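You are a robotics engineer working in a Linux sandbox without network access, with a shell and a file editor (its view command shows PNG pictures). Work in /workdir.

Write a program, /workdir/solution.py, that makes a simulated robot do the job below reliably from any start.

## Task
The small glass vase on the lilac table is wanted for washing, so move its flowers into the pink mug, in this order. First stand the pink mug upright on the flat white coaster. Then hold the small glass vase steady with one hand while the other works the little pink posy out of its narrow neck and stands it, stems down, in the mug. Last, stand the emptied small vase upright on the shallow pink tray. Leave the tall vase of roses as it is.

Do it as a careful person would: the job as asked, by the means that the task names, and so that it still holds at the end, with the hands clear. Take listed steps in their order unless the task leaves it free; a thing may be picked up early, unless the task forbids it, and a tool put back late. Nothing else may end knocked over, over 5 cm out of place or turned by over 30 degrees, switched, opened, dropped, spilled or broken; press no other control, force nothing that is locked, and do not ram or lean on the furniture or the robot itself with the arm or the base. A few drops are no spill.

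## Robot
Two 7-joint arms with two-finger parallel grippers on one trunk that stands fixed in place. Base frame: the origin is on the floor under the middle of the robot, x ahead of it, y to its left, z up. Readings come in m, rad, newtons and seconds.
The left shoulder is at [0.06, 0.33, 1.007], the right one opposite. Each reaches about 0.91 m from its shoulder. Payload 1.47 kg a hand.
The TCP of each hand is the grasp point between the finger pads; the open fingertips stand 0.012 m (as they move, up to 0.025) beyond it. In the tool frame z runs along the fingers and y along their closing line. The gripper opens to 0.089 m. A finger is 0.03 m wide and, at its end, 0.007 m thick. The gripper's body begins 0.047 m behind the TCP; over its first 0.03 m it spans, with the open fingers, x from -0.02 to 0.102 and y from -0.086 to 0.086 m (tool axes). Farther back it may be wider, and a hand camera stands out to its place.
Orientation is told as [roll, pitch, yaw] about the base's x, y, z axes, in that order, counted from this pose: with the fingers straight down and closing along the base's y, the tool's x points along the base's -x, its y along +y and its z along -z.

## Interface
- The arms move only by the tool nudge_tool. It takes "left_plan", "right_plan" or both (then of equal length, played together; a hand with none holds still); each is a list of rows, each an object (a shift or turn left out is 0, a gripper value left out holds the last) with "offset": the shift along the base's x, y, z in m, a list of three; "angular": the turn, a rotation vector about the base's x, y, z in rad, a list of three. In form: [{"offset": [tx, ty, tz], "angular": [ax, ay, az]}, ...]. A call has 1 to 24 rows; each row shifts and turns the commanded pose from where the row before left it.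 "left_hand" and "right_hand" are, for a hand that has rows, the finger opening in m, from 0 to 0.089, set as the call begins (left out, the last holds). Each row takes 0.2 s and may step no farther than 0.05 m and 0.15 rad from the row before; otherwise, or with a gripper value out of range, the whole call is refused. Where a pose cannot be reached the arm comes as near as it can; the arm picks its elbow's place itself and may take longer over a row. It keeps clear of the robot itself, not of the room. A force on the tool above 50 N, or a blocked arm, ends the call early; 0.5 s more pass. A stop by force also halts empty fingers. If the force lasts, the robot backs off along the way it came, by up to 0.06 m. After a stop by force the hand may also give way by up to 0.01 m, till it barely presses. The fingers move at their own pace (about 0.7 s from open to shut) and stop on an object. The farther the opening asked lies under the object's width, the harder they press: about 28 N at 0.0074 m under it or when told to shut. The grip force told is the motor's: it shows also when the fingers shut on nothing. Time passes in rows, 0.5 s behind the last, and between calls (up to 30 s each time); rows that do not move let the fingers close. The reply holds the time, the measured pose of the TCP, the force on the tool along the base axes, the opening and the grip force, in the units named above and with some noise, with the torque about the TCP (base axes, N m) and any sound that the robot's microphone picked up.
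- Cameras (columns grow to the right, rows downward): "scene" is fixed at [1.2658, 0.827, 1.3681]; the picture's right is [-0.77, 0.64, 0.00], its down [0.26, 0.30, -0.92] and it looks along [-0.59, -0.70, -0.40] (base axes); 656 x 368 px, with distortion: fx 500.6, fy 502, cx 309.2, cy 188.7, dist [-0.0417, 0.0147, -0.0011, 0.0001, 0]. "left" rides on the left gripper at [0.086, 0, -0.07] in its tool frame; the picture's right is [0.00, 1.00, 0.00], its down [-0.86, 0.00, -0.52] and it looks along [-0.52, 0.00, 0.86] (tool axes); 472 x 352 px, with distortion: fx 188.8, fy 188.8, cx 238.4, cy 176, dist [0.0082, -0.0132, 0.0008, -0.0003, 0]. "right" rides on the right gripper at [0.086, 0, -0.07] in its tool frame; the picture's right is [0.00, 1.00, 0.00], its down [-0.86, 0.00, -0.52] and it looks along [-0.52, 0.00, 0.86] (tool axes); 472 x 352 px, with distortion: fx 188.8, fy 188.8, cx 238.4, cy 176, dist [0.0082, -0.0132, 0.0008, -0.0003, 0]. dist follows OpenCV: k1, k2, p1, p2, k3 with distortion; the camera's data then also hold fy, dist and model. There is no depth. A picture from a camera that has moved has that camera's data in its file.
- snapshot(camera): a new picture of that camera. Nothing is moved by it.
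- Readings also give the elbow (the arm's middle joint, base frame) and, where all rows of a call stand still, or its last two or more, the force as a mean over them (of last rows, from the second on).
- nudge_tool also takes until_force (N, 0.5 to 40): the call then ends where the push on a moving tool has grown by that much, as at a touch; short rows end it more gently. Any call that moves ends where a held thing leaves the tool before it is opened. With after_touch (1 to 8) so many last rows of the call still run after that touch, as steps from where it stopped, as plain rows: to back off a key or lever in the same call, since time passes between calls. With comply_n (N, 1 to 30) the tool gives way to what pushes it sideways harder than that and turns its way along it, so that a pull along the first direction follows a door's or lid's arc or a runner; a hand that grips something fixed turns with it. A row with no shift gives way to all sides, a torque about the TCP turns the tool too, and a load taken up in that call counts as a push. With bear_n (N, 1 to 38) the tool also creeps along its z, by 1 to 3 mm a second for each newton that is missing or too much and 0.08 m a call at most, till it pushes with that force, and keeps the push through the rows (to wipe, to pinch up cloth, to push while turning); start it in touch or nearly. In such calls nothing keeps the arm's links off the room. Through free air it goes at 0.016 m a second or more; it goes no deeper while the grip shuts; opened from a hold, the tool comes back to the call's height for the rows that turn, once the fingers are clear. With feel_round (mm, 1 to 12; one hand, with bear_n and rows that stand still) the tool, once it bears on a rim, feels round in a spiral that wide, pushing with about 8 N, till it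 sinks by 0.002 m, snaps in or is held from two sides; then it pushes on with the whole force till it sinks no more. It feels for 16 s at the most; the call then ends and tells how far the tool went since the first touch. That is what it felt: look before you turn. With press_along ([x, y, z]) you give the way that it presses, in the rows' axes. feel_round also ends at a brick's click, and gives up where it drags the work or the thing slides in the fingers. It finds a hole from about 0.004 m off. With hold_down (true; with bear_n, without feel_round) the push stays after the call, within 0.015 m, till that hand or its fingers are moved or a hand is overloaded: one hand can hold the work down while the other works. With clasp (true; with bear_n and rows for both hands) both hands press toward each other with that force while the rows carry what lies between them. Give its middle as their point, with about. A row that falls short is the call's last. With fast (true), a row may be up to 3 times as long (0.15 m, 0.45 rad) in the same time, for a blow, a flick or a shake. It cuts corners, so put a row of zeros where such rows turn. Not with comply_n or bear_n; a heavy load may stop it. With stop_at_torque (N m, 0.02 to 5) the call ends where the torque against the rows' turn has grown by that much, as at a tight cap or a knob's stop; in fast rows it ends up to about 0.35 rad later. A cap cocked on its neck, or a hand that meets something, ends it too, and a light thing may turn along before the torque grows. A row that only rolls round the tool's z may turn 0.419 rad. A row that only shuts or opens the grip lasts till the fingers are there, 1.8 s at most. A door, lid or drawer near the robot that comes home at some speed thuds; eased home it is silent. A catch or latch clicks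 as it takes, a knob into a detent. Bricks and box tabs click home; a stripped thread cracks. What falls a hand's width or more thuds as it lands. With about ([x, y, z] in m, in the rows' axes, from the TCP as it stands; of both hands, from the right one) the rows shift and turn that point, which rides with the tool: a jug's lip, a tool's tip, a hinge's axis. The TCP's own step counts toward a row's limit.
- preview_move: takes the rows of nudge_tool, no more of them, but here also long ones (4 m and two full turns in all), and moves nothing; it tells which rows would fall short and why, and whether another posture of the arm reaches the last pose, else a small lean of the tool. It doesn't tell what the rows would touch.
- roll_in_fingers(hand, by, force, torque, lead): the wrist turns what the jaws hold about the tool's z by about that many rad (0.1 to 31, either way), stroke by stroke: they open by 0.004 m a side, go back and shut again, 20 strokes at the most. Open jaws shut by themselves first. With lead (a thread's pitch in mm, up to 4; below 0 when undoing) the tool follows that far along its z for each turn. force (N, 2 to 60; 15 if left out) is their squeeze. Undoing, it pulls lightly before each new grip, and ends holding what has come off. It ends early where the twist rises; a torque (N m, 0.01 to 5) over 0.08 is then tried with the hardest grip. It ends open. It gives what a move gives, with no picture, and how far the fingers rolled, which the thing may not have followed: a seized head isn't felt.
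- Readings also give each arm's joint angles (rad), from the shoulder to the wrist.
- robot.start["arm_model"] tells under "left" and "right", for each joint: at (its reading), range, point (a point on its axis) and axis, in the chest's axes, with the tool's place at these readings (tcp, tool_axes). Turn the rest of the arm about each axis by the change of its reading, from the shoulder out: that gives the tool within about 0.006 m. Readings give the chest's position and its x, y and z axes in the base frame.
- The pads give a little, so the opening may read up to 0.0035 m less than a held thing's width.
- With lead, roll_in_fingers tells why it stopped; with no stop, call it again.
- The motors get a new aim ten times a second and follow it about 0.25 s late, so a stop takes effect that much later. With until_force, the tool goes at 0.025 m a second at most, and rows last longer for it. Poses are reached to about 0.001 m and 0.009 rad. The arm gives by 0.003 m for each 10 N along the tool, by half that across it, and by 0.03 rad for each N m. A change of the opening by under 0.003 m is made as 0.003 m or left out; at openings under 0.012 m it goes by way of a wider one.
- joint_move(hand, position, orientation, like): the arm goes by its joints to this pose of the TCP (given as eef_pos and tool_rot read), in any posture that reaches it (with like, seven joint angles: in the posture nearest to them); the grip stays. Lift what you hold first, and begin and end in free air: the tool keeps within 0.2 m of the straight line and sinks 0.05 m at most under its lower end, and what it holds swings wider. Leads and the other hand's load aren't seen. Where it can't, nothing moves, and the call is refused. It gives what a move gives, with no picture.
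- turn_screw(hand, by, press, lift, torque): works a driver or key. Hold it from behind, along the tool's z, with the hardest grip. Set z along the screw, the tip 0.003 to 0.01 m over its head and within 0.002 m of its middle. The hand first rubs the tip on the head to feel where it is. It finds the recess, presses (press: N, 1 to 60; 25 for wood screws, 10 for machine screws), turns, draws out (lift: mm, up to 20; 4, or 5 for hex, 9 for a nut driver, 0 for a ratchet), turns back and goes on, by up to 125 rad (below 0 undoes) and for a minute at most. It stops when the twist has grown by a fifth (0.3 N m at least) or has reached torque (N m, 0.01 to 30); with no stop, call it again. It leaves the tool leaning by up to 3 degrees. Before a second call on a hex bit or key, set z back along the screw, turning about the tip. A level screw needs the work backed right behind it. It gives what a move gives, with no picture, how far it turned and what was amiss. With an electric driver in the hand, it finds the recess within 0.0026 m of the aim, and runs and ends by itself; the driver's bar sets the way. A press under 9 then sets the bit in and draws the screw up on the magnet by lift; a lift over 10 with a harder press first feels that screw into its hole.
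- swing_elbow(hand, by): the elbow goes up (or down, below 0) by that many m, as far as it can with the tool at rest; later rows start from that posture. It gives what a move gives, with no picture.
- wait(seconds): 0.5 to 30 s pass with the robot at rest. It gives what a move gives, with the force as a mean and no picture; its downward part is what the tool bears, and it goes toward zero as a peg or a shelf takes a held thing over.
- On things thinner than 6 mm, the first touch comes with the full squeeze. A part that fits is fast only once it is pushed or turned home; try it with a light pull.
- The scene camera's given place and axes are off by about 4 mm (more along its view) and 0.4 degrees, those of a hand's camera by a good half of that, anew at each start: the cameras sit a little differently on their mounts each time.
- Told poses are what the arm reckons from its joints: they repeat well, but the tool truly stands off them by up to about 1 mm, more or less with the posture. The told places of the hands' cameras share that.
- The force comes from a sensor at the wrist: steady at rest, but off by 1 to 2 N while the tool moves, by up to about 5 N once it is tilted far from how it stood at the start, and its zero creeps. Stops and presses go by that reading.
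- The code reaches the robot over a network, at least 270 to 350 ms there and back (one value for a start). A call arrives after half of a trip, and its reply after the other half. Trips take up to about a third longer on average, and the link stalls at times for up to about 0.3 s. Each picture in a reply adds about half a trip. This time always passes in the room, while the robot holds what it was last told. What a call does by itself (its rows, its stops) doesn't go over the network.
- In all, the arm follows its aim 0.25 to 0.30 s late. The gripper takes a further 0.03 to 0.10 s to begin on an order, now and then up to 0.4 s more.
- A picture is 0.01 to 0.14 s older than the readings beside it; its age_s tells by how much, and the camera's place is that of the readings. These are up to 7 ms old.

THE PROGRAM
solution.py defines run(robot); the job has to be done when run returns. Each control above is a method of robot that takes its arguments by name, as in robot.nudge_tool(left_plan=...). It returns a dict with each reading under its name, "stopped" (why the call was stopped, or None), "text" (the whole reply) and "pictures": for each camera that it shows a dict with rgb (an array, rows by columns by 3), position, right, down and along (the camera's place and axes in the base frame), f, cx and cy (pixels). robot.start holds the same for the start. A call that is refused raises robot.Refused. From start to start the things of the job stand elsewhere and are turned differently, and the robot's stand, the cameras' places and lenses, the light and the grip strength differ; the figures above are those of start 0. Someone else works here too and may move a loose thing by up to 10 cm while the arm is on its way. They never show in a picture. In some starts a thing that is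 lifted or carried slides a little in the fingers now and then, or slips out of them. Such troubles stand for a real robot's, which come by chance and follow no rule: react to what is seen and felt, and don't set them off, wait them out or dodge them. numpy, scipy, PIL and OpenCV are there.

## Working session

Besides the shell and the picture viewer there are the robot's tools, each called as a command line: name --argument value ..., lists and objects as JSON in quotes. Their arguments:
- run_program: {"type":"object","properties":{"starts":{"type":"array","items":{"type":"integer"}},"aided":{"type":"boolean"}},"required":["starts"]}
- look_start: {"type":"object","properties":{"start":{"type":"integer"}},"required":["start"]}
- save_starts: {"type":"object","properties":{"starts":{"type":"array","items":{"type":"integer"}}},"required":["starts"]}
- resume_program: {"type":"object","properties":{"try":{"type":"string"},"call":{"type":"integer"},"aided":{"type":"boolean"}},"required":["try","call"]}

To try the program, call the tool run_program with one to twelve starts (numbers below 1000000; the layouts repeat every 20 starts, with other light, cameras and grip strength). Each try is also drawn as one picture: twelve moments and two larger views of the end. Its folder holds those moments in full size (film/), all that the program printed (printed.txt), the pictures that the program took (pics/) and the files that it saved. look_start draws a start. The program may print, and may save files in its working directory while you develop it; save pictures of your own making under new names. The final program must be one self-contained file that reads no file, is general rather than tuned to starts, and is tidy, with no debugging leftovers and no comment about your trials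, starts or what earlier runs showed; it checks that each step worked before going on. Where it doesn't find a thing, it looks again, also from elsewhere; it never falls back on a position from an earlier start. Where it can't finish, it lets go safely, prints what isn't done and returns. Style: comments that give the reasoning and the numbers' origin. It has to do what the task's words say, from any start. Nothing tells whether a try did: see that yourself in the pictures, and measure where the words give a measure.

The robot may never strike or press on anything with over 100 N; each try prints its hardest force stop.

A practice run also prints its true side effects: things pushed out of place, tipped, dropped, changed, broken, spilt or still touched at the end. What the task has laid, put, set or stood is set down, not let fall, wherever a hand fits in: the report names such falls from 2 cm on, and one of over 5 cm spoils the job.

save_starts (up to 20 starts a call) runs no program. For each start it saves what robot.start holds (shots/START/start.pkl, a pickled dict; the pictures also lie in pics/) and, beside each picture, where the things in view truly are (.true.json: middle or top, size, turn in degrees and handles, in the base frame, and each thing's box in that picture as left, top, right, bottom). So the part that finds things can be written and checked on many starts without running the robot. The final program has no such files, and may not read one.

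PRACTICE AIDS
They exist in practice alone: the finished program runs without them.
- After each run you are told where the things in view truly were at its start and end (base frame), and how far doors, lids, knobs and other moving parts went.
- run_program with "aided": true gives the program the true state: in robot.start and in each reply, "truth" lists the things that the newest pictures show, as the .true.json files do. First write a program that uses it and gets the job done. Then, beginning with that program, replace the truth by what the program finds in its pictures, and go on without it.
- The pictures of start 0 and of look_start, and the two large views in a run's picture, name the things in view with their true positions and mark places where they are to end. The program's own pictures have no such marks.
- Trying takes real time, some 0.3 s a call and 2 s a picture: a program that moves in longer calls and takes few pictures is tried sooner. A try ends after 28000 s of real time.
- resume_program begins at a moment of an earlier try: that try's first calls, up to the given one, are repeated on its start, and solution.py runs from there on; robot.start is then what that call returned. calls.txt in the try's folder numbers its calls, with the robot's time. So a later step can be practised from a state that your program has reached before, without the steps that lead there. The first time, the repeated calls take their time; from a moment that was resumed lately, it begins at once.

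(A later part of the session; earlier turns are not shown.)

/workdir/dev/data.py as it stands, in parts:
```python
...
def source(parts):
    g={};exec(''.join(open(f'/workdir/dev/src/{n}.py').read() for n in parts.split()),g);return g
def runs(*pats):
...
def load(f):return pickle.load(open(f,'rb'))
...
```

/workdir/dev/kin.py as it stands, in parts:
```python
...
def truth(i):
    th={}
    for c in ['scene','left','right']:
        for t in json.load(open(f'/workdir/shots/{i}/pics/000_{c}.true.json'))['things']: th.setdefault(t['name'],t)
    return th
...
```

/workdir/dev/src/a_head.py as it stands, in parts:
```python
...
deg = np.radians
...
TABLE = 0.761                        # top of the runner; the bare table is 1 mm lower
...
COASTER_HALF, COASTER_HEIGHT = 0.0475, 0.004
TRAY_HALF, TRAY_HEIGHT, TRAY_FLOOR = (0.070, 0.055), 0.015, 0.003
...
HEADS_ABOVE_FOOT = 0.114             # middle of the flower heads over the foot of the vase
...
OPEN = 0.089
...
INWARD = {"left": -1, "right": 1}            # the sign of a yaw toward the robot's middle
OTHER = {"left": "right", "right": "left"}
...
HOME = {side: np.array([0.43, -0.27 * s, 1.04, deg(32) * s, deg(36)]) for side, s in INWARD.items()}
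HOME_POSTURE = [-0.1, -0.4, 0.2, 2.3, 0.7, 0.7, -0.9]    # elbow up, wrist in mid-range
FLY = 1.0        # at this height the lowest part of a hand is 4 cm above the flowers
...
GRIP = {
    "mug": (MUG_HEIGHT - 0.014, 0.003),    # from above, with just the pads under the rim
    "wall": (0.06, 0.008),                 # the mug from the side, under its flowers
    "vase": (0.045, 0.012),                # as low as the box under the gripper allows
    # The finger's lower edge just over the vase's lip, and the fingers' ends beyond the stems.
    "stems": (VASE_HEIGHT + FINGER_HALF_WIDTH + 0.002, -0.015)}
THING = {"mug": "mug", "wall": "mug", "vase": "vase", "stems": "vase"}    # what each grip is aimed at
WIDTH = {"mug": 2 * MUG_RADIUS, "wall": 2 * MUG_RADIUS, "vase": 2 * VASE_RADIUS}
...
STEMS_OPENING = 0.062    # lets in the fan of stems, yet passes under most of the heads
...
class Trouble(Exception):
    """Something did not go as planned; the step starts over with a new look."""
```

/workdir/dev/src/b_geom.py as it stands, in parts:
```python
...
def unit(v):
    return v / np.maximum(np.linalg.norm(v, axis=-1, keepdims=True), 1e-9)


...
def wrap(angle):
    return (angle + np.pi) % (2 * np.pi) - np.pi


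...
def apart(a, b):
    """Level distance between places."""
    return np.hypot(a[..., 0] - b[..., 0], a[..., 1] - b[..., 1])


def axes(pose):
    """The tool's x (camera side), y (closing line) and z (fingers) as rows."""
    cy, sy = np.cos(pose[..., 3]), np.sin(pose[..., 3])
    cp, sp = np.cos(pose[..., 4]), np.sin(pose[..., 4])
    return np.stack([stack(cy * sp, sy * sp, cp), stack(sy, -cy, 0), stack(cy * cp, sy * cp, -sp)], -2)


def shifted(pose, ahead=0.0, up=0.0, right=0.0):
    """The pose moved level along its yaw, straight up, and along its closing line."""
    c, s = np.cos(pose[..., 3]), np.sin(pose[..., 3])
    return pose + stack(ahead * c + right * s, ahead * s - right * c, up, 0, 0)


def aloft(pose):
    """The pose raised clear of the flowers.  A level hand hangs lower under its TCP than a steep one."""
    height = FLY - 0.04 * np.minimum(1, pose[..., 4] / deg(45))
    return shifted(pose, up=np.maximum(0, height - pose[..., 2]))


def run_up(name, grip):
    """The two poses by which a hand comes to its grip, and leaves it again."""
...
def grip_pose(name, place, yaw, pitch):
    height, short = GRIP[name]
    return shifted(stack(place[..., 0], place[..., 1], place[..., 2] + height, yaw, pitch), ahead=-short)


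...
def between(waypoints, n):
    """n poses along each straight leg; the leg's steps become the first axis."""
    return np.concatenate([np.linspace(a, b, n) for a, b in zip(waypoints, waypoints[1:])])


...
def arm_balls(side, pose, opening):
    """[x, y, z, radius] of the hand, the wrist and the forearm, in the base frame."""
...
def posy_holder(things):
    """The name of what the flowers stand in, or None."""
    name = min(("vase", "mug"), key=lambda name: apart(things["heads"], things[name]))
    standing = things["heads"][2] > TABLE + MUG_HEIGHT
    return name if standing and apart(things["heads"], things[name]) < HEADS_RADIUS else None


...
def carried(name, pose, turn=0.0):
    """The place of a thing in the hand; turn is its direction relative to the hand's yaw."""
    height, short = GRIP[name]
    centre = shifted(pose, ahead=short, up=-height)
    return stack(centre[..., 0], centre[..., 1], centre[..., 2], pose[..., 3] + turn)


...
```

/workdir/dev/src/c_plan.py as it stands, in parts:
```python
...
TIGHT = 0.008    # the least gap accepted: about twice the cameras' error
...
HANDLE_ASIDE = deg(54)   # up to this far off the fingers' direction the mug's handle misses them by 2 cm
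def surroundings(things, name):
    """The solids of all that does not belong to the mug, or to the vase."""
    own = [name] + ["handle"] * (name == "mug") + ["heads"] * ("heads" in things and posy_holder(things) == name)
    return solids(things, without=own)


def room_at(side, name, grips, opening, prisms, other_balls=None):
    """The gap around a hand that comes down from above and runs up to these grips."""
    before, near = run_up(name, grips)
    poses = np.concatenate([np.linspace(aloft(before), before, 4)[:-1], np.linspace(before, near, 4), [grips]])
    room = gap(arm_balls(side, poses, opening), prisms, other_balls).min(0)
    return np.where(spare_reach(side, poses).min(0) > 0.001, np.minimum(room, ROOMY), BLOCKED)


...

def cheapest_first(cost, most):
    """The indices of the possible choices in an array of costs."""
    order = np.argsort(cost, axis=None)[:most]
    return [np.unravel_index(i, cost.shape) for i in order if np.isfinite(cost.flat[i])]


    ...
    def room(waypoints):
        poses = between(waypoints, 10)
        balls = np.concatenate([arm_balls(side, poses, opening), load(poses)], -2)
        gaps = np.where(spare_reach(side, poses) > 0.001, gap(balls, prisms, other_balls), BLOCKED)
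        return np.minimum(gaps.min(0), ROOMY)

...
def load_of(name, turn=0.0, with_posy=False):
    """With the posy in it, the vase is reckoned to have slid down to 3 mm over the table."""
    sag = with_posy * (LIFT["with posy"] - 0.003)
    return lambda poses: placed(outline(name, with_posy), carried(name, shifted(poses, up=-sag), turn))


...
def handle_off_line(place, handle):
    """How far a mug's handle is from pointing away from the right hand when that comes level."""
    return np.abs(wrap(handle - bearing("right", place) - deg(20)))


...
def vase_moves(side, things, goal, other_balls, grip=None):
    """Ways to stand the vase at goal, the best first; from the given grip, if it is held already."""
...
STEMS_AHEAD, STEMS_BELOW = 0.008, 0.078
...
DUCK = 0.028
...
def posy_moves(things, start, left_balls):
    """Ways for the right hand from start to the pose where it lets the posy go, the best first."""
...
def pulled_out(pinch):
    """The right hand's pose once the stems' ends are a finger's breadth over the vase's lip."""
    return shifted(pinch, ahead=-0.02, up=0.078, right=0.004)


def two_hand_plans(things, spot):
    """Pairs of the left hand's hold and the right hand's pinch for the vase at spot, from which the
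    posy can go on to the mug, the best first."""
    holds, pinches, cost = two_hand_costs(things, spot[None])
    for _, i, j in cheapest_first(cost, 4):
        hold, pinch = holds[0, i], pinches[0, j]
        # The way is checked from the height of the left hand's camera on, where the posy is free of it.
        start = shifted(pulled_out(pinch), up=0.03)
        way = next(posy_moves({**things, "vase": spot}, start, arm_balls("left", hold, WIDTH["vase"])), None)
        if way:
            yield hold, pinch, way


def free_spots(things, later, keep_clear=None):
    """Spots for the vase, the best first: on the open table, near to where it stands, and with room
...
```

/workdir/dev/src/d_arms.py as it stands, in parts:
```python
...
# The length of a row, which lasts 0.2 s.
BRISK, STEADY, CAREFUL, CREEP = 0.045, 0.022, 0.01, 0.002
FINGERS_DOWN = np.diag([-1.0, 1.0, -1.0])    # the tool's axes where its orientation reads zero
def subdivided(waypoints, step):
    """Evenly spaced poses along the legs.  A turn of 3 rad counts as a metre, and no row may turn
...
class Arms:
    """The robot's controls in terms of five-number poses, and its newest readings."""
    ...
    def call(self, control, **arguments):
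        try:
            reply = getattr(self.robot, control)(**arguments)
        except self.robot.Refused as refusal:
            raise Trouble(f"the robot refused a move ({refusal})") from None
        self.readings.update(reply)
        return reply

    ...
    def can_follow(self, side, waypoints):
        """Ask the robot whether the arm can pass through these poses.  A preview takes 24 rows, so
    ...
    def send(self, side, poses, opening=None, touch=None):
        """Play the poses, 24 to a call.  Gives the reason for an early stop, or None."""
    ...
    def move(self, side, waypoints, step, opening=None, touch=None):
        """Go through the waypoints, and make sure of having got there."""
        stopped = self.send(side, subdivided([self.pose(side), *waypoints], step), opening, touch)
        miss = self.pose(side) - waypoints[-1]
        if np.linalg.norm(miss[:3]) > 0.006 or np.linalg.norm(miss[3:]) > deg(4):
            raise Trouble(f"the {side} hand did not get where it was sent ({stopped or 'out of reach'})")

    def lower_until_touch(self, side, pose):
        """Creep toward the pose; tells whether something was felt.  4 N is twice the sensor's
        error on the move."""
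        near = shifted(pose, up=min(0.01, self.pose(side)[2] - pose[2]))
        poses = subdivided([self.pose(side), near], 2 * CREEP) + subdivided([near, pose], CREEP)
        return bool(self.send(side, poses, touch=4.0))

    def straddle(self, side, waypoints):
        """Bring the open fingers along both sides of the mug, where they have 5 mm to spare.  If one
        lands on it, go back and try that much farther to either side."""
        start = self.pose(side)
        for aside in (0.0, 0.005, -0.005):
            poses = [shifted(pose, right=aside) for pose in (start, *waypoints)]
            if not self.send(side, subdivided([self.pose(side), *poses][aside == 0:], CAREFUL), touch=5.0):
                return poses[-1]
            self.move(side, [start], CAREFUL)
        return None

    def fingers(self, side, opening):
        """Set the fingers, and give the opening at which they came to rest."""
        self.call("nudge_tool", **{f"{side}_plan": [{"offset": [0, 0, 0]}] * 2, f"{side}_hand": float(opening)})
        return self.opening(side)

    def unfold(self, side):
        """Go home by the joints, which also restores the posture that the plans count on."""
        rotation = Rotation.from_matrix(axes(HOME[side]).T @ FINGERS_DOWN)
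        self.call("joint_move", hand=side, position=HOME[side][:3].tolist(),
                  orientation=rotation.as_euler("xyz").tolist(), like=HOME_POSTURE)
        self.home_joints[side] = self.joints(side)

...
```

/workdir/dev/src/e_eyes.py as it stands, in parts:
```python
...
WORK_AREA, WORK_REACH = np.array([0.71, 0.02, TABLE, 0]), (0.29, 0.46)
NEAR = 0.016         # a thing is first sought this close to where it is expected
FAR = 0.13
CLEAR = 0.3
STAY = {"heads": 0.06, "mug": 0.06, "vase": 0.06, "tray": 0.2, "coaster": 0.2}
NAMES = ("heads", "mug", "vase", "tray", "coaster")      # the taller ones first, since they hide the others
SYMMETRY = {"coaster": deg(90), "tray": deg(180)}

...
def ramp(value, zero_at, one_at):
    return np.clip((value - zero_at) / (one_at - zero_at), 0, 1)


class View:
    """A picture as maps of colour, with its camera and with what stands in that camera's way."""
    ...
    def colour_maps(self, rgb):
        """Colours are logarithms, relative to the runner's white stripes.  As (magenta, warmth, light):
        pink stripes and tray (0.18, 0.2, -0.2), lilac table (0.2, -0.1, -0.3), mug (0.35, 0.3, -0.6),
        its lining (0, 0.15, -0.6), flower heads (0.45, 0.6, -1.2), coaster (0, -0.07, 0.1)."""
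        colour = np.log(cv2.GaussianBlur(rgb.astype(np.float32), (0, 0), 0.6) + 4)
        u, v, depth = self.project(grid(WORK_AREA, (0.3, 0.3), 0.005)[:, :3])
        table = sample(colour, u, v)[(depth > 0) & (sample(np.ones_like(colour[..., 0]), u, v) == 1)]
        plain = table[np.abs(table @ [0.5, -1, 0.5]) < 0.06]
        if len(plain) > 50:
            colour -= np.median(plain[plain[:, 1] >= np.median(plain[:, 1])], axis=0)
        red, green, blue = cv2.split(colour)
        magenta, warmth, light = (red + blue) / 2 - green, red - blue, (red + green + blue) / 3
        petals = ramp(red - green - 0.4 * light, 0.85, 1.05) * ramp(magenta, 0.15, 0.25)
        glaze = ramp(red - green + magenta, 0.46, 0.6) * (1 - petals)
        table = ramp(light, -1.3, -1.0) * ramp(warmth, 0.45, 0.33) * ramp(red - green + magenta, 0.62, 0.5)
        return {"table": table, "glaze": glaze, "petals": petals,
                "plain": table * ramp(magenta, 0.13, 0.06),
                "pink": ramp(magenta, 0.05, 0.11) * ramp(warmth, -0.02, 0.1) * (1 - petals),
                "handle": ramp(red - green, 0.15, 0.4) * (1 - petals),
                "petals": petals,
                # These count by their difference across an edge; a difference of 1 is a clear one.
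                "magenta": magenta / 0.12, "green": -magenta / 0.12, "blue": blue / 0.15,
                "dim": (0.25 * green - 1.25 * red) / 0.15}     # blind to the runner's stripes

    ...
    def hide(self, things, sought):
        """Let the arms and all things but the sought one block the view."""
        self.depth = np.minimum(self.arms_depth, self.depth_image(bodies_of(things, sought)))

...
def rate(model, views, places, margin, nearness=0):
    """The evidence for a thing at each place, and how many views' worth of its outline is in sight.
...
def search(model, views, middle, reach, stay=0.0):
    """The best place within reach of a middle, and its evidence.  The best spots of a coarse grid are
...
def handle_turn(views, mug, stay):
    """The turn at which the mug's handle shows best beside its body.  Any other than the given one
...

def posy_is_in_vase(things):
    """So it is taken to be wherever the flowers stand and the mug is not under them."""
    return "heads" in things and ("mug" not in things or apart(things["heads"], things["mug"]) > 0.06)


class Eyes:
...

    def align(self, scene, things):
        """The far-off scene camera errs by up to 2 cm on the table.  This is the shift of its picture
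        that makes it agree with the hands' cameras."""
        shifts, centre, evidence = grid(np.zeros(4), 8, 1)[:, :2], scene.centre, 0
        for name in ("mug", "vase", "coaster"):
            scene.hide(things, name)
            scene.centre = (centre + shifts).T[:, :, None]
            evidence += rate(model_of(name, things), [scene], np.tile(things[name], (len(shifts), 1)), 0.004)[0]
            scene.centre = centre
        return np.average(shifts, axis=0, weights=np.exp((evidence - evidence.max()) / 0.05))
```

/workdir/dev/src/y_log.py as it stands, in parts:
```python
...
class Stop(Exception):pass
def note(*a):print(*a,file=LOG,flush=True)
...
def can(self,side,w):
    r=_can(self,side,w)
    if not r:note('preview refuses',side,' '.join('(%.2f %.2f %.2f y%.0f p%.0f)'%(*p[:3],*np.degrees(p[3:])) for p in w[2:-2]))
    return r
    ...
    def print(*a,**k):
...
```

```bash
cd /workdir/dev; python3 - <<'E'
def sub(fn,a,b):
    s=open('src/'+fn).read();assert s.count(a)==1,(fn,a,s.count(a));open('src/'+fn,'w').write(s.replace(a,b))
sub('d_arms.py','''subdivided([self.pose(side), *poses][aside == 0:], CAREFUL), touch=5.0):''','''subdivided([self.pose(side), *poses], CAREFUL), touch=5.0):''')
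s=open('src/d_arms.py').read();i=s.index('    def unfold')
open('src/d_arms.py','w').write(s[:i]+'''    def fly(self, side, pose):
        """Rise clear of the things and go to a pose up there."""
        if np.linalg.norm(self.pose(side) - pose) > 0.03:
            self.move(side, [aloft(self.pose(side)), pose], BRISK)

    def go_home(self, side):
        """A move by the joints gives the arm the posture that the plans count on: at first, and
        whenever it has come home in another one."""
        joints = f"{side}_joint angles"
        if side in self.home_joints:
            self.fly(side, HOME[side])
            if np.abs(self.readings[joints] - self.home_joints[side]).max() < 0.3:
                return
        rotation = Rotation.from_matrix(axes(HOME[side]).T @ FINGERS_DOWN)
        self.call("joint_move", hand=side, position=HOME[side][:3].tolist(),
                  orientation=rotation.as_euler("xyz").tolist(), like=HOME_POSTURE)
        self.home_joints[side] = np.array(self.readings[joints])

''')
sub('a_head.py','''HOME_POSTURE =''','''# Other places to look from: down onto the table's middle, from its sides, and out to its sides.
LOOKOUTS = [{side: np.array([x, -y * s, 1.05, deg(yaw) * s, deg(pitch)]) for side, s in INWARD.items()}
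            for x, y, yaw, pitch in ((0.6, 0.15, 20, 65), (0.58, 0.38, 60, 45), (0.47, 0.3, 0, 55))]
HOME_POSTURE =''')
sub('c_plan.py','''        # The way is checked from the height of the left hand's camera on, where the posy is free of it.
        start = shifted(pulled_out(pinch), up=0.03)
        way = next(posy_moves({**things, "vase": spot}, start, arm_balls("left", hold, WIDTH["vase"])), None)
''','''        way = next(posy_moves({**things, "vase": spot}, pulled_out(pinch), arm_balls("left", hold, WIDTH["vase"])), None)
''')
sub('c_plan.py','''def cheapest_first''','''def swept_by(side, way, turn):
    """The balls that the arm and the mug pass through on this way, up to the flowers' height."""
    poses = between(whole_route("mug", way)[1:-1], 5)
    balls = np.concatenate([arm_balls(side, poses, OPEN), load_of("mug", turn)(poses)], -2).reshape(-1, 4)
    return balls[balls[:, 2] - balls[:, 3] < FLY - 0.06]


def whole_route(name, way):
    """A way from grip to release, with the hand's coming and going."""
    before, after = run_up(name, way[0])[0], run_up(name, way[-1])[0]
    return [aloft(before), before, *way, after, aloft(after)]


def cheapest_first''')
# ---- eyes
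s=open('src/e_eyes.py').read();i=s.index('def posy_is_in_vase');j=s.index('    def align')
open('src/e_eyes.py','w').write(s[:i]+'''def model_of(name, things):
    """Flowers that stand at their usual height, and not over the mug, have the vase under them."""
    if name != "vase" or "heads" not in things or abs(things["heads"][2] - TABLE - HEADS_ABOVE_FOOT) > 0.03:
        return name
    return name if "mug" in things and apart(things["heads"], things["mug"]) < 0.06 else "vase with stems"


def at_height(place, height):
    return np.array([place[0], place[1], TABLE + height, place[3]])


def settled(name, things):
    """A thing's place once it rests on what is under it."""
    place = things[name]
    if name == "heads":
        return at_height(place, min(place[2] - TABLE, HEADS_ABOVE_FOOT))
    support, height = SUPPORT.get(name, (None, 0))
    return at_height(place, height if support in things and apart(place, things[support]) < 0.04 else 0)


class Eyes:
    def __init__(self, arms):
        self.arms = arms
        self.shifts = {}

    def look(self, expected, in_hand, stacked):
        """Where the things are.  One that is hidden is taken to be where it is expected; one that
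        is in no picture although its place is in plain sight is left out.  stacked tells that the
        mug has been stood on the coaster."""
        balls = np.concatenate([self.arms.balls(side) for side in HOME])
        views = [View(self.arms.call("snapshot", camera=name)["pictures"][name], balls, self.shifts.get(name, 0))
                 for name in ("scene", "left", "right")]
        things = {name: place if name in in_hand else settled(name, expected) for name, place in expected.items()}
        for name in (name for name in NAMES if name not in in_hand):
            for view in views:
                view.hide(things, name)
            if name == "coaster" and stacked and {"mug", "coaster"} <= set(expected) & set(things):
                things[name] = self.find_coaster_under_mug(views, expected, things["mug"])
            else:
                things[name] = self.find(name, views, things)
            if things[name] is None:
                del things[name]
        if not self.shifts and len(things) == len(NAMES):
            self.shifts["scene"] = self.align(views[0], things)
        return {name: place if name in in_hand else settled(name, things) for name, place in things.items()}

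    def find(self, name, views, things):
        """Seek the thing where it is expected, and farther around unless it shows well there."""
        model, expected = model_of(name, things), things.get(name)
        middle, reach = (WORK_AREA, WORK_REACH) if expected is None else (expected, FAR)
        if model == "vase with stems":       # the glass is faint, but it can only be under its flowers
            middle, reach = things["heads"], 0.04
        place, evidence, in_sight, stay = None, 0, 0, 0
        if expected is not None:
            (place, evidence), stay = search(model, views, expected, NEAR, STAY[name]), 0.25
            in_sight = rate(model, views, place[None], 0.005)[1][0]
            self.note[name] = [evidence, in_sight]
        if place is None or evidence < 0.35 * in_sight or apart(place, expected) > NEAR:
            heights = (HEADS_ABOVE_FOOT, HEADS_FALLEN) if name == "heads" else (0,)
            elsewhere, other = max((search(model, views, at_height(middle, height), reach) for height in heights),
                                   key=lambda result: result[1])
            self.note[name] = self.note.get(name, []) + ['G', other]
            if other > max(evidence, 0) + CLEAR:
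                place, evidence, stay = elsewhere, other, 0
        if place is None or evidence < -CLEAR:
            return None
        if name == "mug":
            place[3] = handle_turn(views, place, stay)
        return place

    def find_coaster_under_mug(self, views, expected, mug):
        """Only its corners show, and the white stripes mimic those.  So it goes where the mug creeps,
        unless the mug has jumped and the whole coaster is plain to see where it was."""
        self.note["coaster"] = [1]
        if apart(mug, expected["mug"]) > NEAR:
            place, evidence = search("coaster", views, expected["coaster"], NEAR, STAY["coaster"])
            self.note["coaster"] = [evidence, 'J']
            if evidence > 2 * CLEAR:
                return place
        return expected["coaster"] + [*(mug - expected["mug"])[:2], 0, 0]

'''+s[j:])
sub('e_eyes.py','''SYMMETRY = {''','''SUPPORT = {"mug": ("coaster", COASTER_HEIGHT), "vase": ("tray", TRAY_FLOOR)}
HEADS_FALLEN = 0.04
SYMMETRY = {''')
sub('e_eyes.py','''                "handle": ramp(red - green, 0.15, 0.4) * (1 - petals),
                "petals": petals,
''','''                "handle": ramp(red - green, 0.15, 0.4) * (1 - petals),
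''')
E
cat > src/f_job.py <<'E'
# ---------------------------------------------------------------------------------------------
# The job
# ---------------------------------------------------------------------------------------------

MOVED = 0.02         # a thing that is found this far from where it was needs a new plan
SQUEEZE = 0.008      # the fingers are asked this far under a thing's width: the full grip
MUG_BALANCE = 0.007  # the handle draws the mug's centre of mass about this far off its axis
POSY_SPRING = 0.012  # the fan of stems slides this far off the fingers' ends as they open
STRAYED = 0.03       # how far the coaster may creep: the 5 cm allowed, less the cameras' error
ATTEMPTS = 12        # the longest job has five moves; the rest are for mishaps


def on_coaster(things):
    return things["coaster"] + [0, 0, COASTER_HEIGHT, 0]


def on_tray(things):
    return things["tray"] + [0, 0, TRAY_FLOOR, 0]


def toward_handle(place, turn, distance):
    return place + [distance * np.cos(turn), distance * np.sin(turn), 0, 0]


def mug_is_placed(things):
    """Within 15 mm of the middle, the mug's foot is wholly on the coaster."""
    mug = things["mug"]
    return apart(toward_handle(mug, mug[3], MUG_BALANCE / 2), things["coaster"]) < 0.015


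class Job:
    def __init__(self, robot):
        self.arms = Arms(robot)
        self.eyes = Eyes(self.arms)
        self.things = {}
        self.unseen = set()
        self.at_grip = {}      # side: the name of the grip that it has run up to and not yet left
        self.held = {}         # side: the name of the grip that it has shut
        self.turn = {}         # side: the turn of what it holds, from its own yaw
        self.way_back = {}     # side: the poses that lead back to where it took that
        self.stacked = False   # whether the mug stands on the coaster
        self.seat = None       # where it first stood on it
        self.made_room = False

    # ----- Keeping track of the things -----

    def follow_hands(self):
        """What a hand holds moves with it, and so does what stands in or under that."""
        things = self.things
        for side, name in self.held.items():
            pose = self.arms.pose(side)
            if name == "stems":
                things["heads"] = shifted(pose, ahead=STEMS_AHEAD, up=HEADS_ABOVE_FOOT - GRIP[name][0])[:4]
                continue
            thing, place = THING[name], carried(name, pose, self.turn[side])
            riders = ["heads"] * (posy_holder(things) == thing) + ["coaster"] * (thing == "mug" and self.stacked)
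            for rider in riders:
                things[rider] = things[rider] + (place - things[thing]) * [1, 1, 0, 0]
            things[thing] = place

    def look(self):
        self.follow_hands()
        in_hand = {"heads" if name == "stems" else THING[name] for name in self.held.values()}
        found = self.eyes.look(self.things, in_hand, self.stacked)
        self.unseen = set(NAMES) - set(found)
        self.things = {**self.things, **found}
        return self.things

    def survey(self):
        """Look from home.  What does not show is sought all over the table from other places."""
        for side in HOME:
            self.arms.go_home(side)
        self.look()
        for lookout in LOOKOUTS:
            if self.unseen:
                self.things = {name: place for name, place in self.things.items() if name not in self.unseen}
                for side in HOME:
                    self.arms.fly(side, lookout[side])
                self.look()
        for side in HOME:
            self.arms.go_home(side)
        if self.unseen:
            raise Trouble("no camera shows the " + " or the ".join(sorted(self.unseen)))
        self.note_seat()

    def note_seat(self):
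        self.stacked = mug_is_placed(self.things)
        if self.stacked and self.seat is None:
            self.seat = self.things["mug"]

    def open_steps(self):
        """What is left to do, in order: each as a complaint and the method that remedies it."""
        things = self.things
        steps = [(self.stacked, "the pink mug is not on the coaster", self.move_mug),
                 (posy_holder(things) == "mug", "the posy is not in the mug", self.move_posy),
                 (apart(things["vase"], things["tray"]) < 0.02, "the small vase is not on the tray", self.move_vase),
                 (not self.stacked or apart(things["mug"], self.seat) < STRAYED,
                  "the coaster has crept from its place", self.slide_coaster_back)]
        return [(complaint, remedy) for done, complaint, remedy in steps if not done]

    # ----- What one hand does with one thing -----

    def other_balls(self, side):
        return self.arms.balls(OTHER[side])

    def find_way(self, name, moves, goal, things=None):
        """A hand and its way from the grip of that name to goal, as planned by moves and confirmed
        by the robot's own preview; or None.  The right hand is first choice for the mug."""
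        for side in ("left", "right") if name == "vase" else ("right", "left"):
            for way in moves(side, things or self.things, goal, self.other_balls(side)):
                if self.arms.can_follow(side, whole_route(name, way)):
                    return side, way
        return None

    def approach(self, side, name, grip, opening):
        """Come down behind the grip.  From above, and again at the start of the run-up, the hand
        looks whether all is still as planned, and corrects its aim."""
        thing = THING[name]
        for high in (True, False):
            before, was = run_up(name, grip)[0], self.things[thing]
            self.arms.move(side, [aloft(before) if high else before], BRISK if high else STEADY, opening)
            now = self.look()[thing]
            if thing in self.unseen or apart(now, was) > MOVED or abs(wrap(now[3] - was[3])) > deg(25):
                raise Trouble(f"the {thing} is not as it was")
            grip = np.array([*grip_pose(name, now, grip[3], grip[4])[:2], *grip[2:]])
            if room_at(side, name, grip, opening, surroundings(self.things, thing)) < TIGHT / 3:
                raise Trouble(f"something is in the {side} hand's way")
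        self.at_grip[side] = name
        return grip

    def take(self, side, name, grip):
        grip = self.approach(side, name, grip, OPEN)
        if name == "vase":
            self.arms.move(side, [*run_up(name, grip), grip], CAREFUL)
        else:
            self.arms.move(side, run_up(name, grip), CAREFUL)
            self.arms.straddle(side, grip)
        if abs(self.arms.fingers(side, WIDTH[name] - SQUEEZE) - WIDTH[name]) > 0.005:
            raise Trouble(f"the {side} hand did not get hold of the {THING[name]}")
        self.held[side], self.way_back[side] = name, []
        self.turn[side] = self.things[THING[name]][3] - grip[3]
        return self.arms.pose(side)

    def carry(self, side, waypoints, step):
        """Move with a load.  Empty fingers go on to the opening that was asked of them, which is how
        a slip shows."""
        name, way = self.held[side], [self.arms.pose(side), *waypoints]
        try:
            self.arms.move(side, waypoints, step)
        finally:
            self.follow_hands()
            leg = np.argmin(np.linalg.norm(between(way, 10) - self.arms.pose(side), axis=1)) // 10
            self.way_back[side][:0] = way[leg::-1]
            if self.arms.opening(side) < (0.004 if name == "stems" else WIDTH[name] - SQUEEZE + 0.002):
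                del self.held[side]
                if name != "stems" and posy_holder(self.things) != THING[name]:
                    del self.at_grip[side]     # no flowers hang over the fingers: straight up is safest
                raise Trouble(f"the {side} hand lost its grip on the {name}")

    def set_down(self, side, release):
        """Lower the load by touch, since it may have slid in the fingers."""
        if apart(self.arms.pose(side), release) > 0.002:
            self.carry(side, [shifted(release, up=self.arms.pose(side)[2] - release[2])], CAREFUL)
        self.arms.lower_until_touch(side, shifted(release, up=-0.004))
        self.follow_hands()

    def leave(self, side):
        """Open the hand, back it off the way it came, and send it home."""
        self.follow_hands()
        if self.arms.opening(side) < OPEN - 0.003:
            self.arms.fingers(side, OPEN)
        self.held.pop(side, None)
        if side in self.at_grip:
            name, pose = self.at_grip.pop(side), self.arms.pose(side)
            # If its load has slid, the hand is high already; any higher, it would catch the flowers.
            slid = max(0, pose[2] - TABLE - GRIP[name][0] - 0.005) * (name != "stems")
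            way = run_up(name, shifted(pose, up=-slid))[::-1]
            self.arms.move(side, [shifted(point, up=max(0, pose[2] - point[2])) for point in way], CAREFUL)
        self.arms.go_home(side)

    def deliver(self, side, moves, goal_of, way):
        """Carry what the hand holds to its goal.  Over the goal it looks once more."""
        name = self.held[side]
        goal = goal_of(self.things)
        for _ in range(4):
            self.carry(side, way[1:-1], STEADY if name == "mug" else GENTLE)
            goal, planned = goal_of(self.look()), goal
            if apart(goal, planned) < MOVED:
                if goal_of is on_coaster:      # the mug rocks least with its weight over the coaster's middle
                    goal = toward_handle(goal, self.things["mug"][3], -MUG_BALANCE)
                self.set_down(side, grip_pose(name, goal, way[-1][3], way[-1][4]))
                if goal_of is on_coaster:
                    self.note_seat()
                return self.leave(side)
            way = next(moves(side, self.things, goal, self.other_balls(side), self.arms.pose(side)), None)
            if way is None:
                break
        raise Trouble(f"there is no way to the {THING[name]}'s place")

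    def transfer(self, name, moves, goal_of, side, way):
        grip = self.take(side, name, way[0])
        self.stacked &= THING[name] != "mug"
        self.deliver(side, moves, goal_of, [grip, shifted(grip, up=way[1][2] - grip[2]), *way[2:]])

    def bring(self, name, moves, goal_of):
        found = self.find_way(name, moves, goal_of(self.things))
        if not found:
            raise Trouble(f"no hand can bring the {THING[name]} to its place")
        self.transfer(name, moves, goal_of, *found)

    def withdraw(self):
        """Put back what the hands hold, and bring them home, whatever else fails on the way."""
        for side in ("right", "left"):
            with suppress(Trouble):
                if side in self.held and self.way_back[side]:
                    *way, grip = self.way_back[side]
                    if way:
                        self.arms.move(side, way, GENTLE)
                    self.set_down(side, grip)
            with suppress(Trouble):
                self.leave(side)

    # ----- The steps -----

    def put_vase_aside(self, spots):
        for spot in spots:
            found = self.find_way("vase", vase_moves, spot)
            if found:
                return self.transfer("vase", vase_moves, lambda things: spot, *found)
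        raise Trouble("there is no free spot for the vase")

    def move_mug(self):
        """Straight onto the coaster if a hand can; else a turn on the spot brings the handle round.
        The vase is put aside first if it is in the way, or will then leave both hands no room."""
        things, mug = self.things, self.things["mug"]
        if posy_holder(things) == "mug":
            return self.bring("wall", wall_moves, on_coaster)
        bare = {name: place for name, place in things.items() if name not in ("vase", "heads")}
        goals = [on_coaster] + [lambda things: mug] * int(handle_off_line(mug, mug[3]) > HANDLE_ASIDE)
        for goal_of, obstacles in product(goals, (things, bare)):
            found = self.find_way("mug", mug_moves, goal_of(things), obstacles)
            if not found:
                continue
            side, way = found
            turn = mug[3] - way[0][3]
            later = {**things, "mug": carried("mug", way[-1], turn)}
            crowded = goal_of is on_coaster and not self.made_room and not any(two_hand_plans(later, things["vase"]))
            if obstacles is things and not crowded:
                return self.transfer("mug", mug_moves, goal_of, side, way)
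            self.made_room = goal_of is on_coaster
            return self.put_vase_aside(free_spots(things, later, swept_by(side, way, turn)))
        raise Trouble("no hand can bring the mug to the coaster")

    def move_posy(self):
        """The left hand keeps its hold on the vase, and takes it on to the tray if it can."""
        things, mug = self.things, self.things["mug"]
        for hold, pinch, way in two_hand_plans(things, things["vase"]):
            if (self.arms.can_follow("left", whole_route("vase", [hold]))
                    and self.arms.can_follow("right", whole_route("stems", [pinch, *way]))):
                break
        else:
            if handle_off_line(mug, mug[3]) > 1.3 * HANDLE_ASIDE:
                return self.move_mug()
            return self.put_vase_aside(free_spots(things, things))
        hold = self.take("left", "vase", hold)
        self.arms.lower_until_touch("left", shifted(hold, up=-0.005))
        self.pull_posy_out(pinch)
        self.stand_posy_in_mug()
        things = self.look()
        if posy_holder(things) != "mug":
            raise Trouble("the posy did not stay in the mug")
        if "left" in self.held:
            ways = vase_moves("left", things, on_tray(things), self.other_balls("left"), self.arms.pose("left"))
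            way = next((way for way in ways if self.arms.can_follow("left", whole_route("vase", way)[3:])), None)
            self.deliver("left", vase_moves, on_tray, way) if way else self.leave("left")

    def pull_posy_out(self, pinch):
        pinch = self.approach("right", "stems", pinch, STEMS_OPENING)
        # The fingers come in a little low, under the heads, and rise over the vase's lip to shut.
        self.arms.move("right", [*run_up("stems", pinch), pinch], CAREFUL)
        if self.arms.fingers("right", 0.0) < 0.008:
            raise Trouble("the right hand missed the stems")
        self.held["right"], self.way_back["right"] = "stems", []
        # The posy now leans forward.  Drawn back against the vase's wall, it comes upright again.
        out = pulled_out(pinch)
        self.carry("right", [shifted(pinch, ahead=-0.029, up=0.003), shifted(out, up=-0.068), out], 0.006)

    def stand_posy_in_mug(self):
        for _ in range(5):
            planned = self.look()["mug"]
            way = next(posy_moves(self.things, self.arms.pose("right"), self.arms.balls("left")), None)
            if way is None:
                if "left" not in self.held:
                    break
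                self.leave("left")       # the vase is empty by now, so this hand can make way
                continue
            self.carry("right", way[1:-1], STEADY)
            mug = self.look()["mug"]
            if apart(mug, planned) < MOVED:
                release = way[-1] + [*(mug - planned)[:2], 0, 0, 0]
                self.carry("right", [shifted(release, up=way[-2][2] - release[2]), release], CAREFUL)
                release = shifted(release, ahead=-POSY_SPRING)
                self.carry("right", [release], 0.005)
                for opening in (0.055, OPEN):      # in two stages, so that the stems are not flicked
                    self.arms.fingers("right", opening)
                del self.held["right"]
                with suppress(Trouble):
                    self.arms.straddle("right", shifted(release, up=-DUCK))
                return self.leave("right")
        raise Trouble("there is no way to the mug")

    def move_vase(self):
        self.bring("vase", vase_moves, on_tray)

    def slide_coaster_back(self):
        """On the cloth, mug and coaster can rock and creep away together.  Pressed down by a
        millimetre and slid slowly, the mug takes the coaster along.  It goes a centimetre
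        beyond its seat, since the coaster lags a little."""
        goal = self.seat + 0.01 * unit((self.seat - self.things["mug"]) * [1, 1, 0, 0])
        found = self.find_way("wall", wall_moves, goal)
        if not found:
            raise Trouble("no hand can slide the mug back")
        side, way = found
        pressed = shifted(self.take(side, "wall", way[0]), up=-0.001)
        self.carry(side, [pressed, shifted(way[-1], up=pressed[2] - way[-1][2])], CREEP)
        self.leave(side)


def run(robot):
    job = Job(robot)
    undone = ["the things of the job were not found"]
    for attempts_left in range(ATTEMPTS, -1, -1):
        try:
            job.survey()
            steps = job.open_steps()
            undone = [complaint for complaint, _ in steps]
            if not steps or not attempts_left:
                break
            if posy_holder(job.things) is None:
                undone.append("the posy has fallen")
                break
            steps[0][1]()
        except Trouble as trouble:
            print(f"Starting over: {trouble}.")
            job.withdraw()
    print(f"Not done: {'; '.join(undone)}." if undone
          else "Done: the posy stands in the mug on the coaster, and the vase on the tray.")
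E
python3 - <<'E'
def sub(fn,a,b):
    s=open('/workdir/dev/src/'+fn).read();assert s.count(a)==1,(fn,a,s.count(a));open('/workdir/dev/src/'+fn,'w').write(s.replace(a,b))
s=open('/workdir/dev/src/d_arms.py').read();i=s.index('    def straddle');j=s.index('    def fingers')
open('/workdir/dev/src/d_arms.py','w').write(s[:i]+'''    def straddle(self, side, pose):
        """Bring the open fingers along both sides of the mug, where they have 5 mm to spare.  If one
        lands on it, go back and try that much farther to either side."""
        start = self.pose(side)
        for aside in (0.0, 0.005, -0.005):
            way = [shifted(start, right=aside), shifted(pose, right=aside)]
            if not self.send(side, subdivided([self.pose(side), *way], CAREFUL), touch=5.0):
                return
            self.move(side, way[:1], CAREFUL)
        raise Trouble(f"the {side} hand's fingers do not pass the mug")

'''+s[j:])
sub('d_arms.py','BRISK, STEADY, CAREFUL, CREEP = 0.045, 0.022, 0.01, 0.002','BRISK, STEADY, GENTLE, CAREFUL, CREEP = 0.045, 0.022, 0.014, 0.01, 0.002')
E
grep -n "def run_up" -A9 src/b_geom.py
```

```text
45:def run_up(name, grip):
46-    """The two poses by which a hand comes to its grip, and leaves it again."""
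47-    if name == "mug":        # along the fingers
48-        return [shifted(grip, ahead=-d * np.cos(grip[..., 4]), up=d * np.sin(grip[..., 4])) for d in (RUN_UP, 0.04)]
49-    if name == "vase":       # with the box under the gripper above the tray's rim, then straight down
50-        return [shifted(grip, ahead=-RUN_UP + 0.005, up=0.025), shifted(grip, up=0.018)]
51-    return [shifted(grip, ahead=-RUN_UP - 0.01, up=-0.003), shifted(grip, up=-0.003)]    # low, under the heads
52-
53-
54-def grip_pose(name, place, yaw, pitch):
```

```bash
cd /workdir/dev; python3 - <<'E'
def sub(fn,a,b):
    s=open('/workdir/dev/src/'+fn).read();assert s.count(a)==1,(fn,a,s.count(a));open('/workdir/dev/src/'+fn,'w').write(s.replace(a,b))
sub('b_geom.py','''    if name == "mug":        # along the fingers
        return [shifted(grip, ahead=-d''','''    if THING[name] == "mug":     # along the fingers
        return [shifted(grip, ahead=-d''')
sub('b_geom.py','''    if name == "vase":       # with the box''','''    if name == "vase":           # with the box''')
sub('f_job.py','''            self.deliver("left", vase_moves, on_tray, way) if way else self.leave("left")
''','''            if way:
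                return self.deliver("left", vase_moves, on_tray, way)
            self.leave("left")
''')
E
cat > src/y_log.py <<'E'

# ---- dev logging ----
import pickle,sys,traceback,time,builtins
LOG=open('log.txt','w');TH={};LOOKS=[]
LIMIT=400
class Stop(Exception):pass
def note(*a):builtins.print(*a,file=LOG,flush=True)
def brief(t):
    return '[%s] y%d t%d'%(' '.join('%.0f'%(1000*v) for v in t['centre']),t['yaw'],t['tilt'])
SHORT={'mug':'mug','coaster':'coa','small glass vase':'vase','pink posy':'posy','nib drying tray':'tray'}
LASTP={}
def true_things(th):
    T={}
    t=th['mug'];a=deg(t['yaw']);T['mug']=np.array([t['centre'][0]-.019*np.cos(a),t['centre'][1]-.019*np.sin(a),TABLE,a])
    for n,k in (('coaster','coaster'),('tray','nib drying tray'),('vase','small glass vase')):
        T[n]=np.array([*th[k]['centre'][:2],TABLE,deg(th[k]['yaw']) if n!='vase' else 0])
    if apart(T['mug'],T['coaster'])<0.03:T['mug'][2]+=COASTER_HEIGHT
    t=th['pink posy'];c=np.array(t['centre'])
    T['heads']=np.array([c[0],c[1],c[2]+0.04*np.cos(deg(t['tilt'])),0])
    if apart(T['heads'],T['vase'])<0.03 and t['tilt']>5:
        T['heads'][:2]+=unit(c[:2]-T['vase'][:2])*0.04*np.sin(deg(t['tilt']))
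    return T
def absorb(rep):
    out=''
    for t in rep.get('truth') or []:
        TH[t['name']]=t
        if t['name'] in SHORT:
            b=brief(t)
            o=LASTP.get(t['name'])
            if o is None or np.abs(np.array(o['centre'])-t['centre']).max()>0.0025 or abs(o['tilt']-t['tilt'])>2 or abs(o['yaw']-t['yaw'])>4:
                out+=' %s%s'%(SHORT[t['name']],b);LASTP[t['name']]=t
    return out
_call=Arms.call;NC=[0];PICS={}
def call(self,control,**a):
    rep=_call(self,control,**a);NC[0]+=1
    ch=absorb(rep)
    if self.readings['clock']>LIMIT:raise Stop
    if control in('snapshot','wait'):
        if control=='snapshot':PICS[a['camera']]=rep['pictures'][a['camera']]
        if ch:note('   snap',ch)
        return rep
    side=a.get('hand') or ('left' if 'left_plan' in a else 'right')
    p=self.pose(side);fr=[f.name for f in traceback.extract_stack()[:-1] if f.name not in('call','send','run','_run','<module>','move','fly','_run_code','_run_module_as_main')][-2:]
    if TH and any(f.name in('pull_posy_out','stand_posy_in_mug') for f in traceback.extract_stack()) and p[2]<0.97 and side=='right':
        a=deg(TH['pink posy']['yaw']);r=axes(p)@(np.array(TH['pink posy']['centre'])-0.006*np.array([np.cos(a),np.sin(a),0])-p[:3])*1000
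        ch+=' REL(f%.0f s%.0f u%.0f) t%d'%(r[2],r[1],r[0],TH['pink posy']['tilt'])
    st=rep['stopped'] or '';st='touch' if 'as much as was asked' in st else st[:150]
    note('%d %.0fs %s %s (%.0f %.0f %.0f y%.0f p%.0f) o%.0f F%s%s%s'%(NC[0],rep['clock'],'/'.join(fr),side[0],*(1000*p[:3]),*np.degrees(p[3:]),1000*self.opening(side),
        np.round(rep[side+'_force']).astype(int).tolist(),' STOP:'+st if st else '',ch))
    return rep
Arms.call=call
_can=Arms.can_follow
def can(self,side,w):
    r=_can(self,side,w);NC[0]+=1
    if not r:note('preview refuses',side,' '.join('(%.2f %.2f %.2f y%.0f p%.0f)'%(*p[:3],*np.degrees(p[3:])) for p in w[2:-2]))
    return r
Arms.can_follow=can
_look=Eyes.look
def look(self,expected,in_hand,stacked):
    self.note={};exp={k:v.copy() for k,v in expected.items()};sh=dict(self.shifts)
    got=_look(self,expected,in_hand,stacked)
    r={k:v for k,v in self.arms.readings.items() if k not in('pictures','text','truth','arm_model')}
    LOOKS.append(dict(pics=dict(PICS),readings=r,expected=exp,in_hand=set(in_hand),stacked=stacked,shifts=sh,got={k:v.copy() for k,v in got.items()},truth=dict(TH),where=[f.name for f in traceback.extract_stack()][-4:-2]))
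    out=''
    for n in NAMES:
        if n not in got:out+=' %s MISSING'%n;continue
        if all(k in TH for k in SHORT):
            T=true_things(TH);e=1000*(got[n]-T[n])[:2];s=SYMMETRY.get(n,2*np.pi);a=np.degrees((got[n][3]-T[n][3]+s/2)%s-s/2)*(n not in('vase','heads'))
            out+=' %s%s %.0f,%.0f%s%s'%(n[0],'*'*(n in in_hand),*e,' %.0f°'%a if abs(a)>5 else '',' BAD' if np.hypot(*e)>(30 if n=='heads' else 14) or abs(a)>20 else '')
        else:out+=' %s%s(%.0f %.0f %.0f°)'%(n[0],'*'*(n in in_hand),*(1000*got[n][:2]),np.degrees(got[n][3]))
    note('look',len(LOOKS)-1,out)
    return got
Eyes.look=look
_run=run
def run(robot):
    note('start',absorb(robot.start))
    global print
    def print(*a,**k):
        builtins.print(*a,**k);note('##',*a)
    C0=TH.get('coaster')
    try:_run(robot)
    except Stop:print('cut off')
    except Exception:traceback.print_exc(file=LOG);print('CRASH')
    finally:
        pickle.dump(LOOKS,open('looks.pkl','wb'))
        if C0:
            T=true_things(TH);note('END coaster drift %.0f mug-coa %.0f posy tilt %d posy-mug %.0f vase-tray %.0f vase tilt %d'%(1000*apart(T['coaster'],np.array(C0['centre'])),1000*apart(T['mug'],T['coaster']),TH['pink posy']['tilt'],1000*apart(T['heads'],T['mug']),1000*apart(T['vase'],T['tray']),TH['small glass vase']['tilt']))
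E
cat > build.py <<'E'
import sys,re
base='a_head b_geom c_plan d_arms e_eyes f_job'
parts={'exp':base+' y_log x_exp','log':base+' y_log','final':base}[sys.argv[1]].split()
s=''.join(open(f'/workdir/dev/src/{n}.py').read() for n in parts)
if sys.argv[1]=='final':s=re.sub(r'(?m)^ *self\.note\[.*\n','',s)
open('/workdir/solution.py','w').write(s)
E
cat > plantest.py <<'E'
"""dry run of the job's planning with a fake robot"""
import sys,time
from kin import truth
exec(''.join(open(f'/workdir/dev/src/{n}.py').read() for n in ['a_head','b_geom','c_plan','d_arms','f_job']))
def world(i):
    th=truth(i);T={}
    t=th['mug'];a=deg(t['yaw']);T['mug']=np.array([t['centre'][0]-.019*np.cos(a),t['centre'][1]-.019*np.sin(a),TABLE,a])
    for n,k in (('coaster','coaster'),('tray','nib drying tray'),('vase','small glass vase')):
        T[n]=np.array([*th[k]['centre'][:2],TABLE,deg(th[k]['yaw']) if n!='vase' else 0])
    T['heads']=T['vase']+[0,0,HEADS_ABOVE_FOOT,0];return T
def f(p):return '(%.2f %.2f y%d p%d)'%(p[0],p[1],np.degrees(p[3]),round(np.degrees(p[4])))
class FA:
    def can_follow(s,*a):return True
    def balls(s,side):return arm_balls(side,HOME[side],OPEN)
class Done(Exception):pass
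class Dry(Job):
    def __init__(s,T):s.things=T;s.arms=FA();s.out='';s.made_room=False
    def transfer(s,name,moves,goal_of,side,way):
        T=s.things;s.out+=f'{side[0]}:{name}{f(way[0])}>{f(way[-1])}{len(way)} '
        if name=='mug':T['mug']=carried('mug',way[-1],T['mug'][3]-way[0][3]);T['mug'][:2]=toward_handle(T['mug'],T['mug'][3],-MUG_BALANCE)[:2]
        else:T['vase']=carried('vase',way[-1])*[1,1,1,0];T['heads']=T['vase']+[0,0,HEADS_ABOVE_FOOT,0]
    def take(s,side,name,hold):
        T=s.things;h,p,w=next(two_hand_plans(T,T['vase']));s.out+='L%d R%d in%d '%tuple(np.degrees([h[3],p[3],w[-1][3]]))
        T['heads']=T['mug']+[0,0,0.115,0]
        w=next(vase_moves('left',T,on_tray(T),s.arms.balls('right'),h),None);s.out+='NO TRAY' if w is None else 'tray%d/%d'%(np.degrees(w[-1][3]),len(w))
        T['vase']=on_tray(T);g=T['mug'];T['mug']=g+[.02,-.03,0,0];T['heads']=T['mug']+[0,0,0.115,0];T['coaster']=T['coaster']+[.02,-.03,0,0]
        s.out+=' slide:%s'%((s.find_way('wall',wall_moves,g) or 'NO')[0]);raise Done
def sim(T):
    j=Dry(T)
    for k in range(8):
        try:j.move_posy() if mug_is_placed(T) else j.move_mug()
        except Done:break
        except Trouble as t:j.out+='TROUBLE '+str(t)+' '
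    return j.out
if __name__=='__main__':
    for i in range(20):
        t=time.time();r=sim(world(i));print(i,r,'%.0fs'%(time.time()-t))
E
export OMP_NUM_THREADS=1 OPENBLAS_NUM_THREADS=1; python3 plantest.py
```

```text
0 r:vase(0.79 -0.02 y57 p14)>(0.80 -0.11 y46 p14)4 l:mug(0.64 0.03 y-117 p55)>(0.61 -0.14 y0 p55)4 L-48 R71 in43 tray-28/4 slide:right 1s
1 r:mug(0.56 -0.26 y27 p55)>(0.71 -0.29 y54 p55)4 L-83 R45 in32 tray-83/4 slide:right 0s
2 l:vase(0.74 0.10 y-33 p14)>(0.58 0.16 y-47 p14)4 r:mug(0.48 -0.03 y55 p30)>(0.87 0.02 y43 p30)4 L-47 R71 in36 tray-24/4 slide:right 1s
3 r:mug(0.52 -0.18 y158 p55)>(0.82 -0.06 y49 p55)5 L-86 R32 in48 tray-24/4 slide:right 1s
4 l:vase(0.74 -0.00 y-30 p14)>(0.60 0.04 y-58 p14)4 r:mug(0.57 -0.17 y97 p55)>(0.78 -0.11 y37 p55)4 L-58 R61 in45 tray-84/4 slide:right 1s
5 r:mug(0.48 -0.09 y49 p55)>(0.71 -0.18 y42 p55)4 L-86 R42 in41 tray-24/4 slide:right 0s
6 l:vase(0.74 0.05 y-31 p14)>(0.63 0.06 y-44 p14)4 r:mug(0.58 -0.18 y66 p55)>(0.75 -0.07 y40 p55)4 L-49 R67 in49 tray-24/4 slide:right 1s
7 r:mug(0.56 -0.10 y124 p55)>(0.71 -0.18 y32 p55)4 L-86 R42 in41 tray-24/4 slide:right 0s
8 l:vase(0.74 0.15 y-34 p14)>(0.55 -0.19 y-55 p14)5 r:mug(0.52 0.12 y155 p75)>(0.67 -0.09 y41 p75)4 L-70 R43 in95 tray-24/5 slide:right 2s
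9 r:mug(0.48 0.10 y-14 p30)>(0.81 -0.07 y69 p30)5 L-86 R32 in48 tray-24/4 slide:right 0s
10 l:vase(0.75 -0.05 y-88 p14)>(0.78 0.09 y-73 p14)4 r:mug(0.54 -0.04 y-68 p50)>(0.87 -0.13 y34 p50)4 L-68 R58 in43 tray-83/4 slide:right 1s
11 l:vase(0.75 -0.05 y-88 p14)>(0.75 0.16 y-48 p14)4 r:mug(0.52 0.04 y79 p35)>(0.88 -0.12 y34 p35)4 L-63 R53 in43 tray-83/4 slide:right 2s
12 l:vase(0.74 0.10 y-33 p14)>(0.80 0.03 y-51 p14)4 r:mug(0.50 -0.04 y83 p55)>(0.64 -0.01 y49 p55)4 L-61 R64 in58 tray-24/4 slide:right 1s
13 r:mug(0.54 -0.11 y164 p60)>(0.71 -0.13 y37 p60)4 L-83 R45 in45 tray-24/4 slide:right 0s
14 l:vase(0.74 0.05 y-31 p14)>(0.76 0.16 y-83 p14)4 l:mug(0.52 -0.02 y-137 p45)>(0.80 -0.07 y-18 p45)4 L-83 R53 in33 tray-24/4 slide:right 1s
15 l:vase(0.79 -0.00 y-33 p14)>(0.58 0.18 y-45 p14)5 r:mug(0.63 -0.14 y-82 p50)>(0.84 -0.11 y45 p50)4 L-45 R72 in44 tray-28/4 slide:right 1s
16 l:vase(0.79 -0.05 y-51 p14)>(0.58 0.21 y-42 p14)5 r:mug(0.64 -0.07 y-46 p55)>(0.70 -0.28 y34 p55)4 L-42 R74 in33 tray-82/4 slide:right 18s
17 l:vase(0.74 0.05 y-31 p14)>(0.76 0.14 y-85 p14)4 r:mug(0.59 -0.08 y155 p65)>(0.83 -0.08 y18 p65)4 L-80 R62 in46 tray-24/4 slide:right 1s
18 l:vase(0.74 0.05 y-31 p14)>(0.63 0.08 y-37 p14)4 r:mug(0.57 -0.15 y149 p55)>(0.78 -0.07 y40 p55)4 L-47 R69 in48 tray-24/4 slide:right 1s
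19 l:vase(0.74 0.05 y-36 p14)>(0.76 0.16 y-83 p14)4 r:mug(0.55 0.01 y-65 p55)>(0.70 -0.08 y81 p55)4 L-83 R43 in50 tray-24/4 slide:right 1s
```

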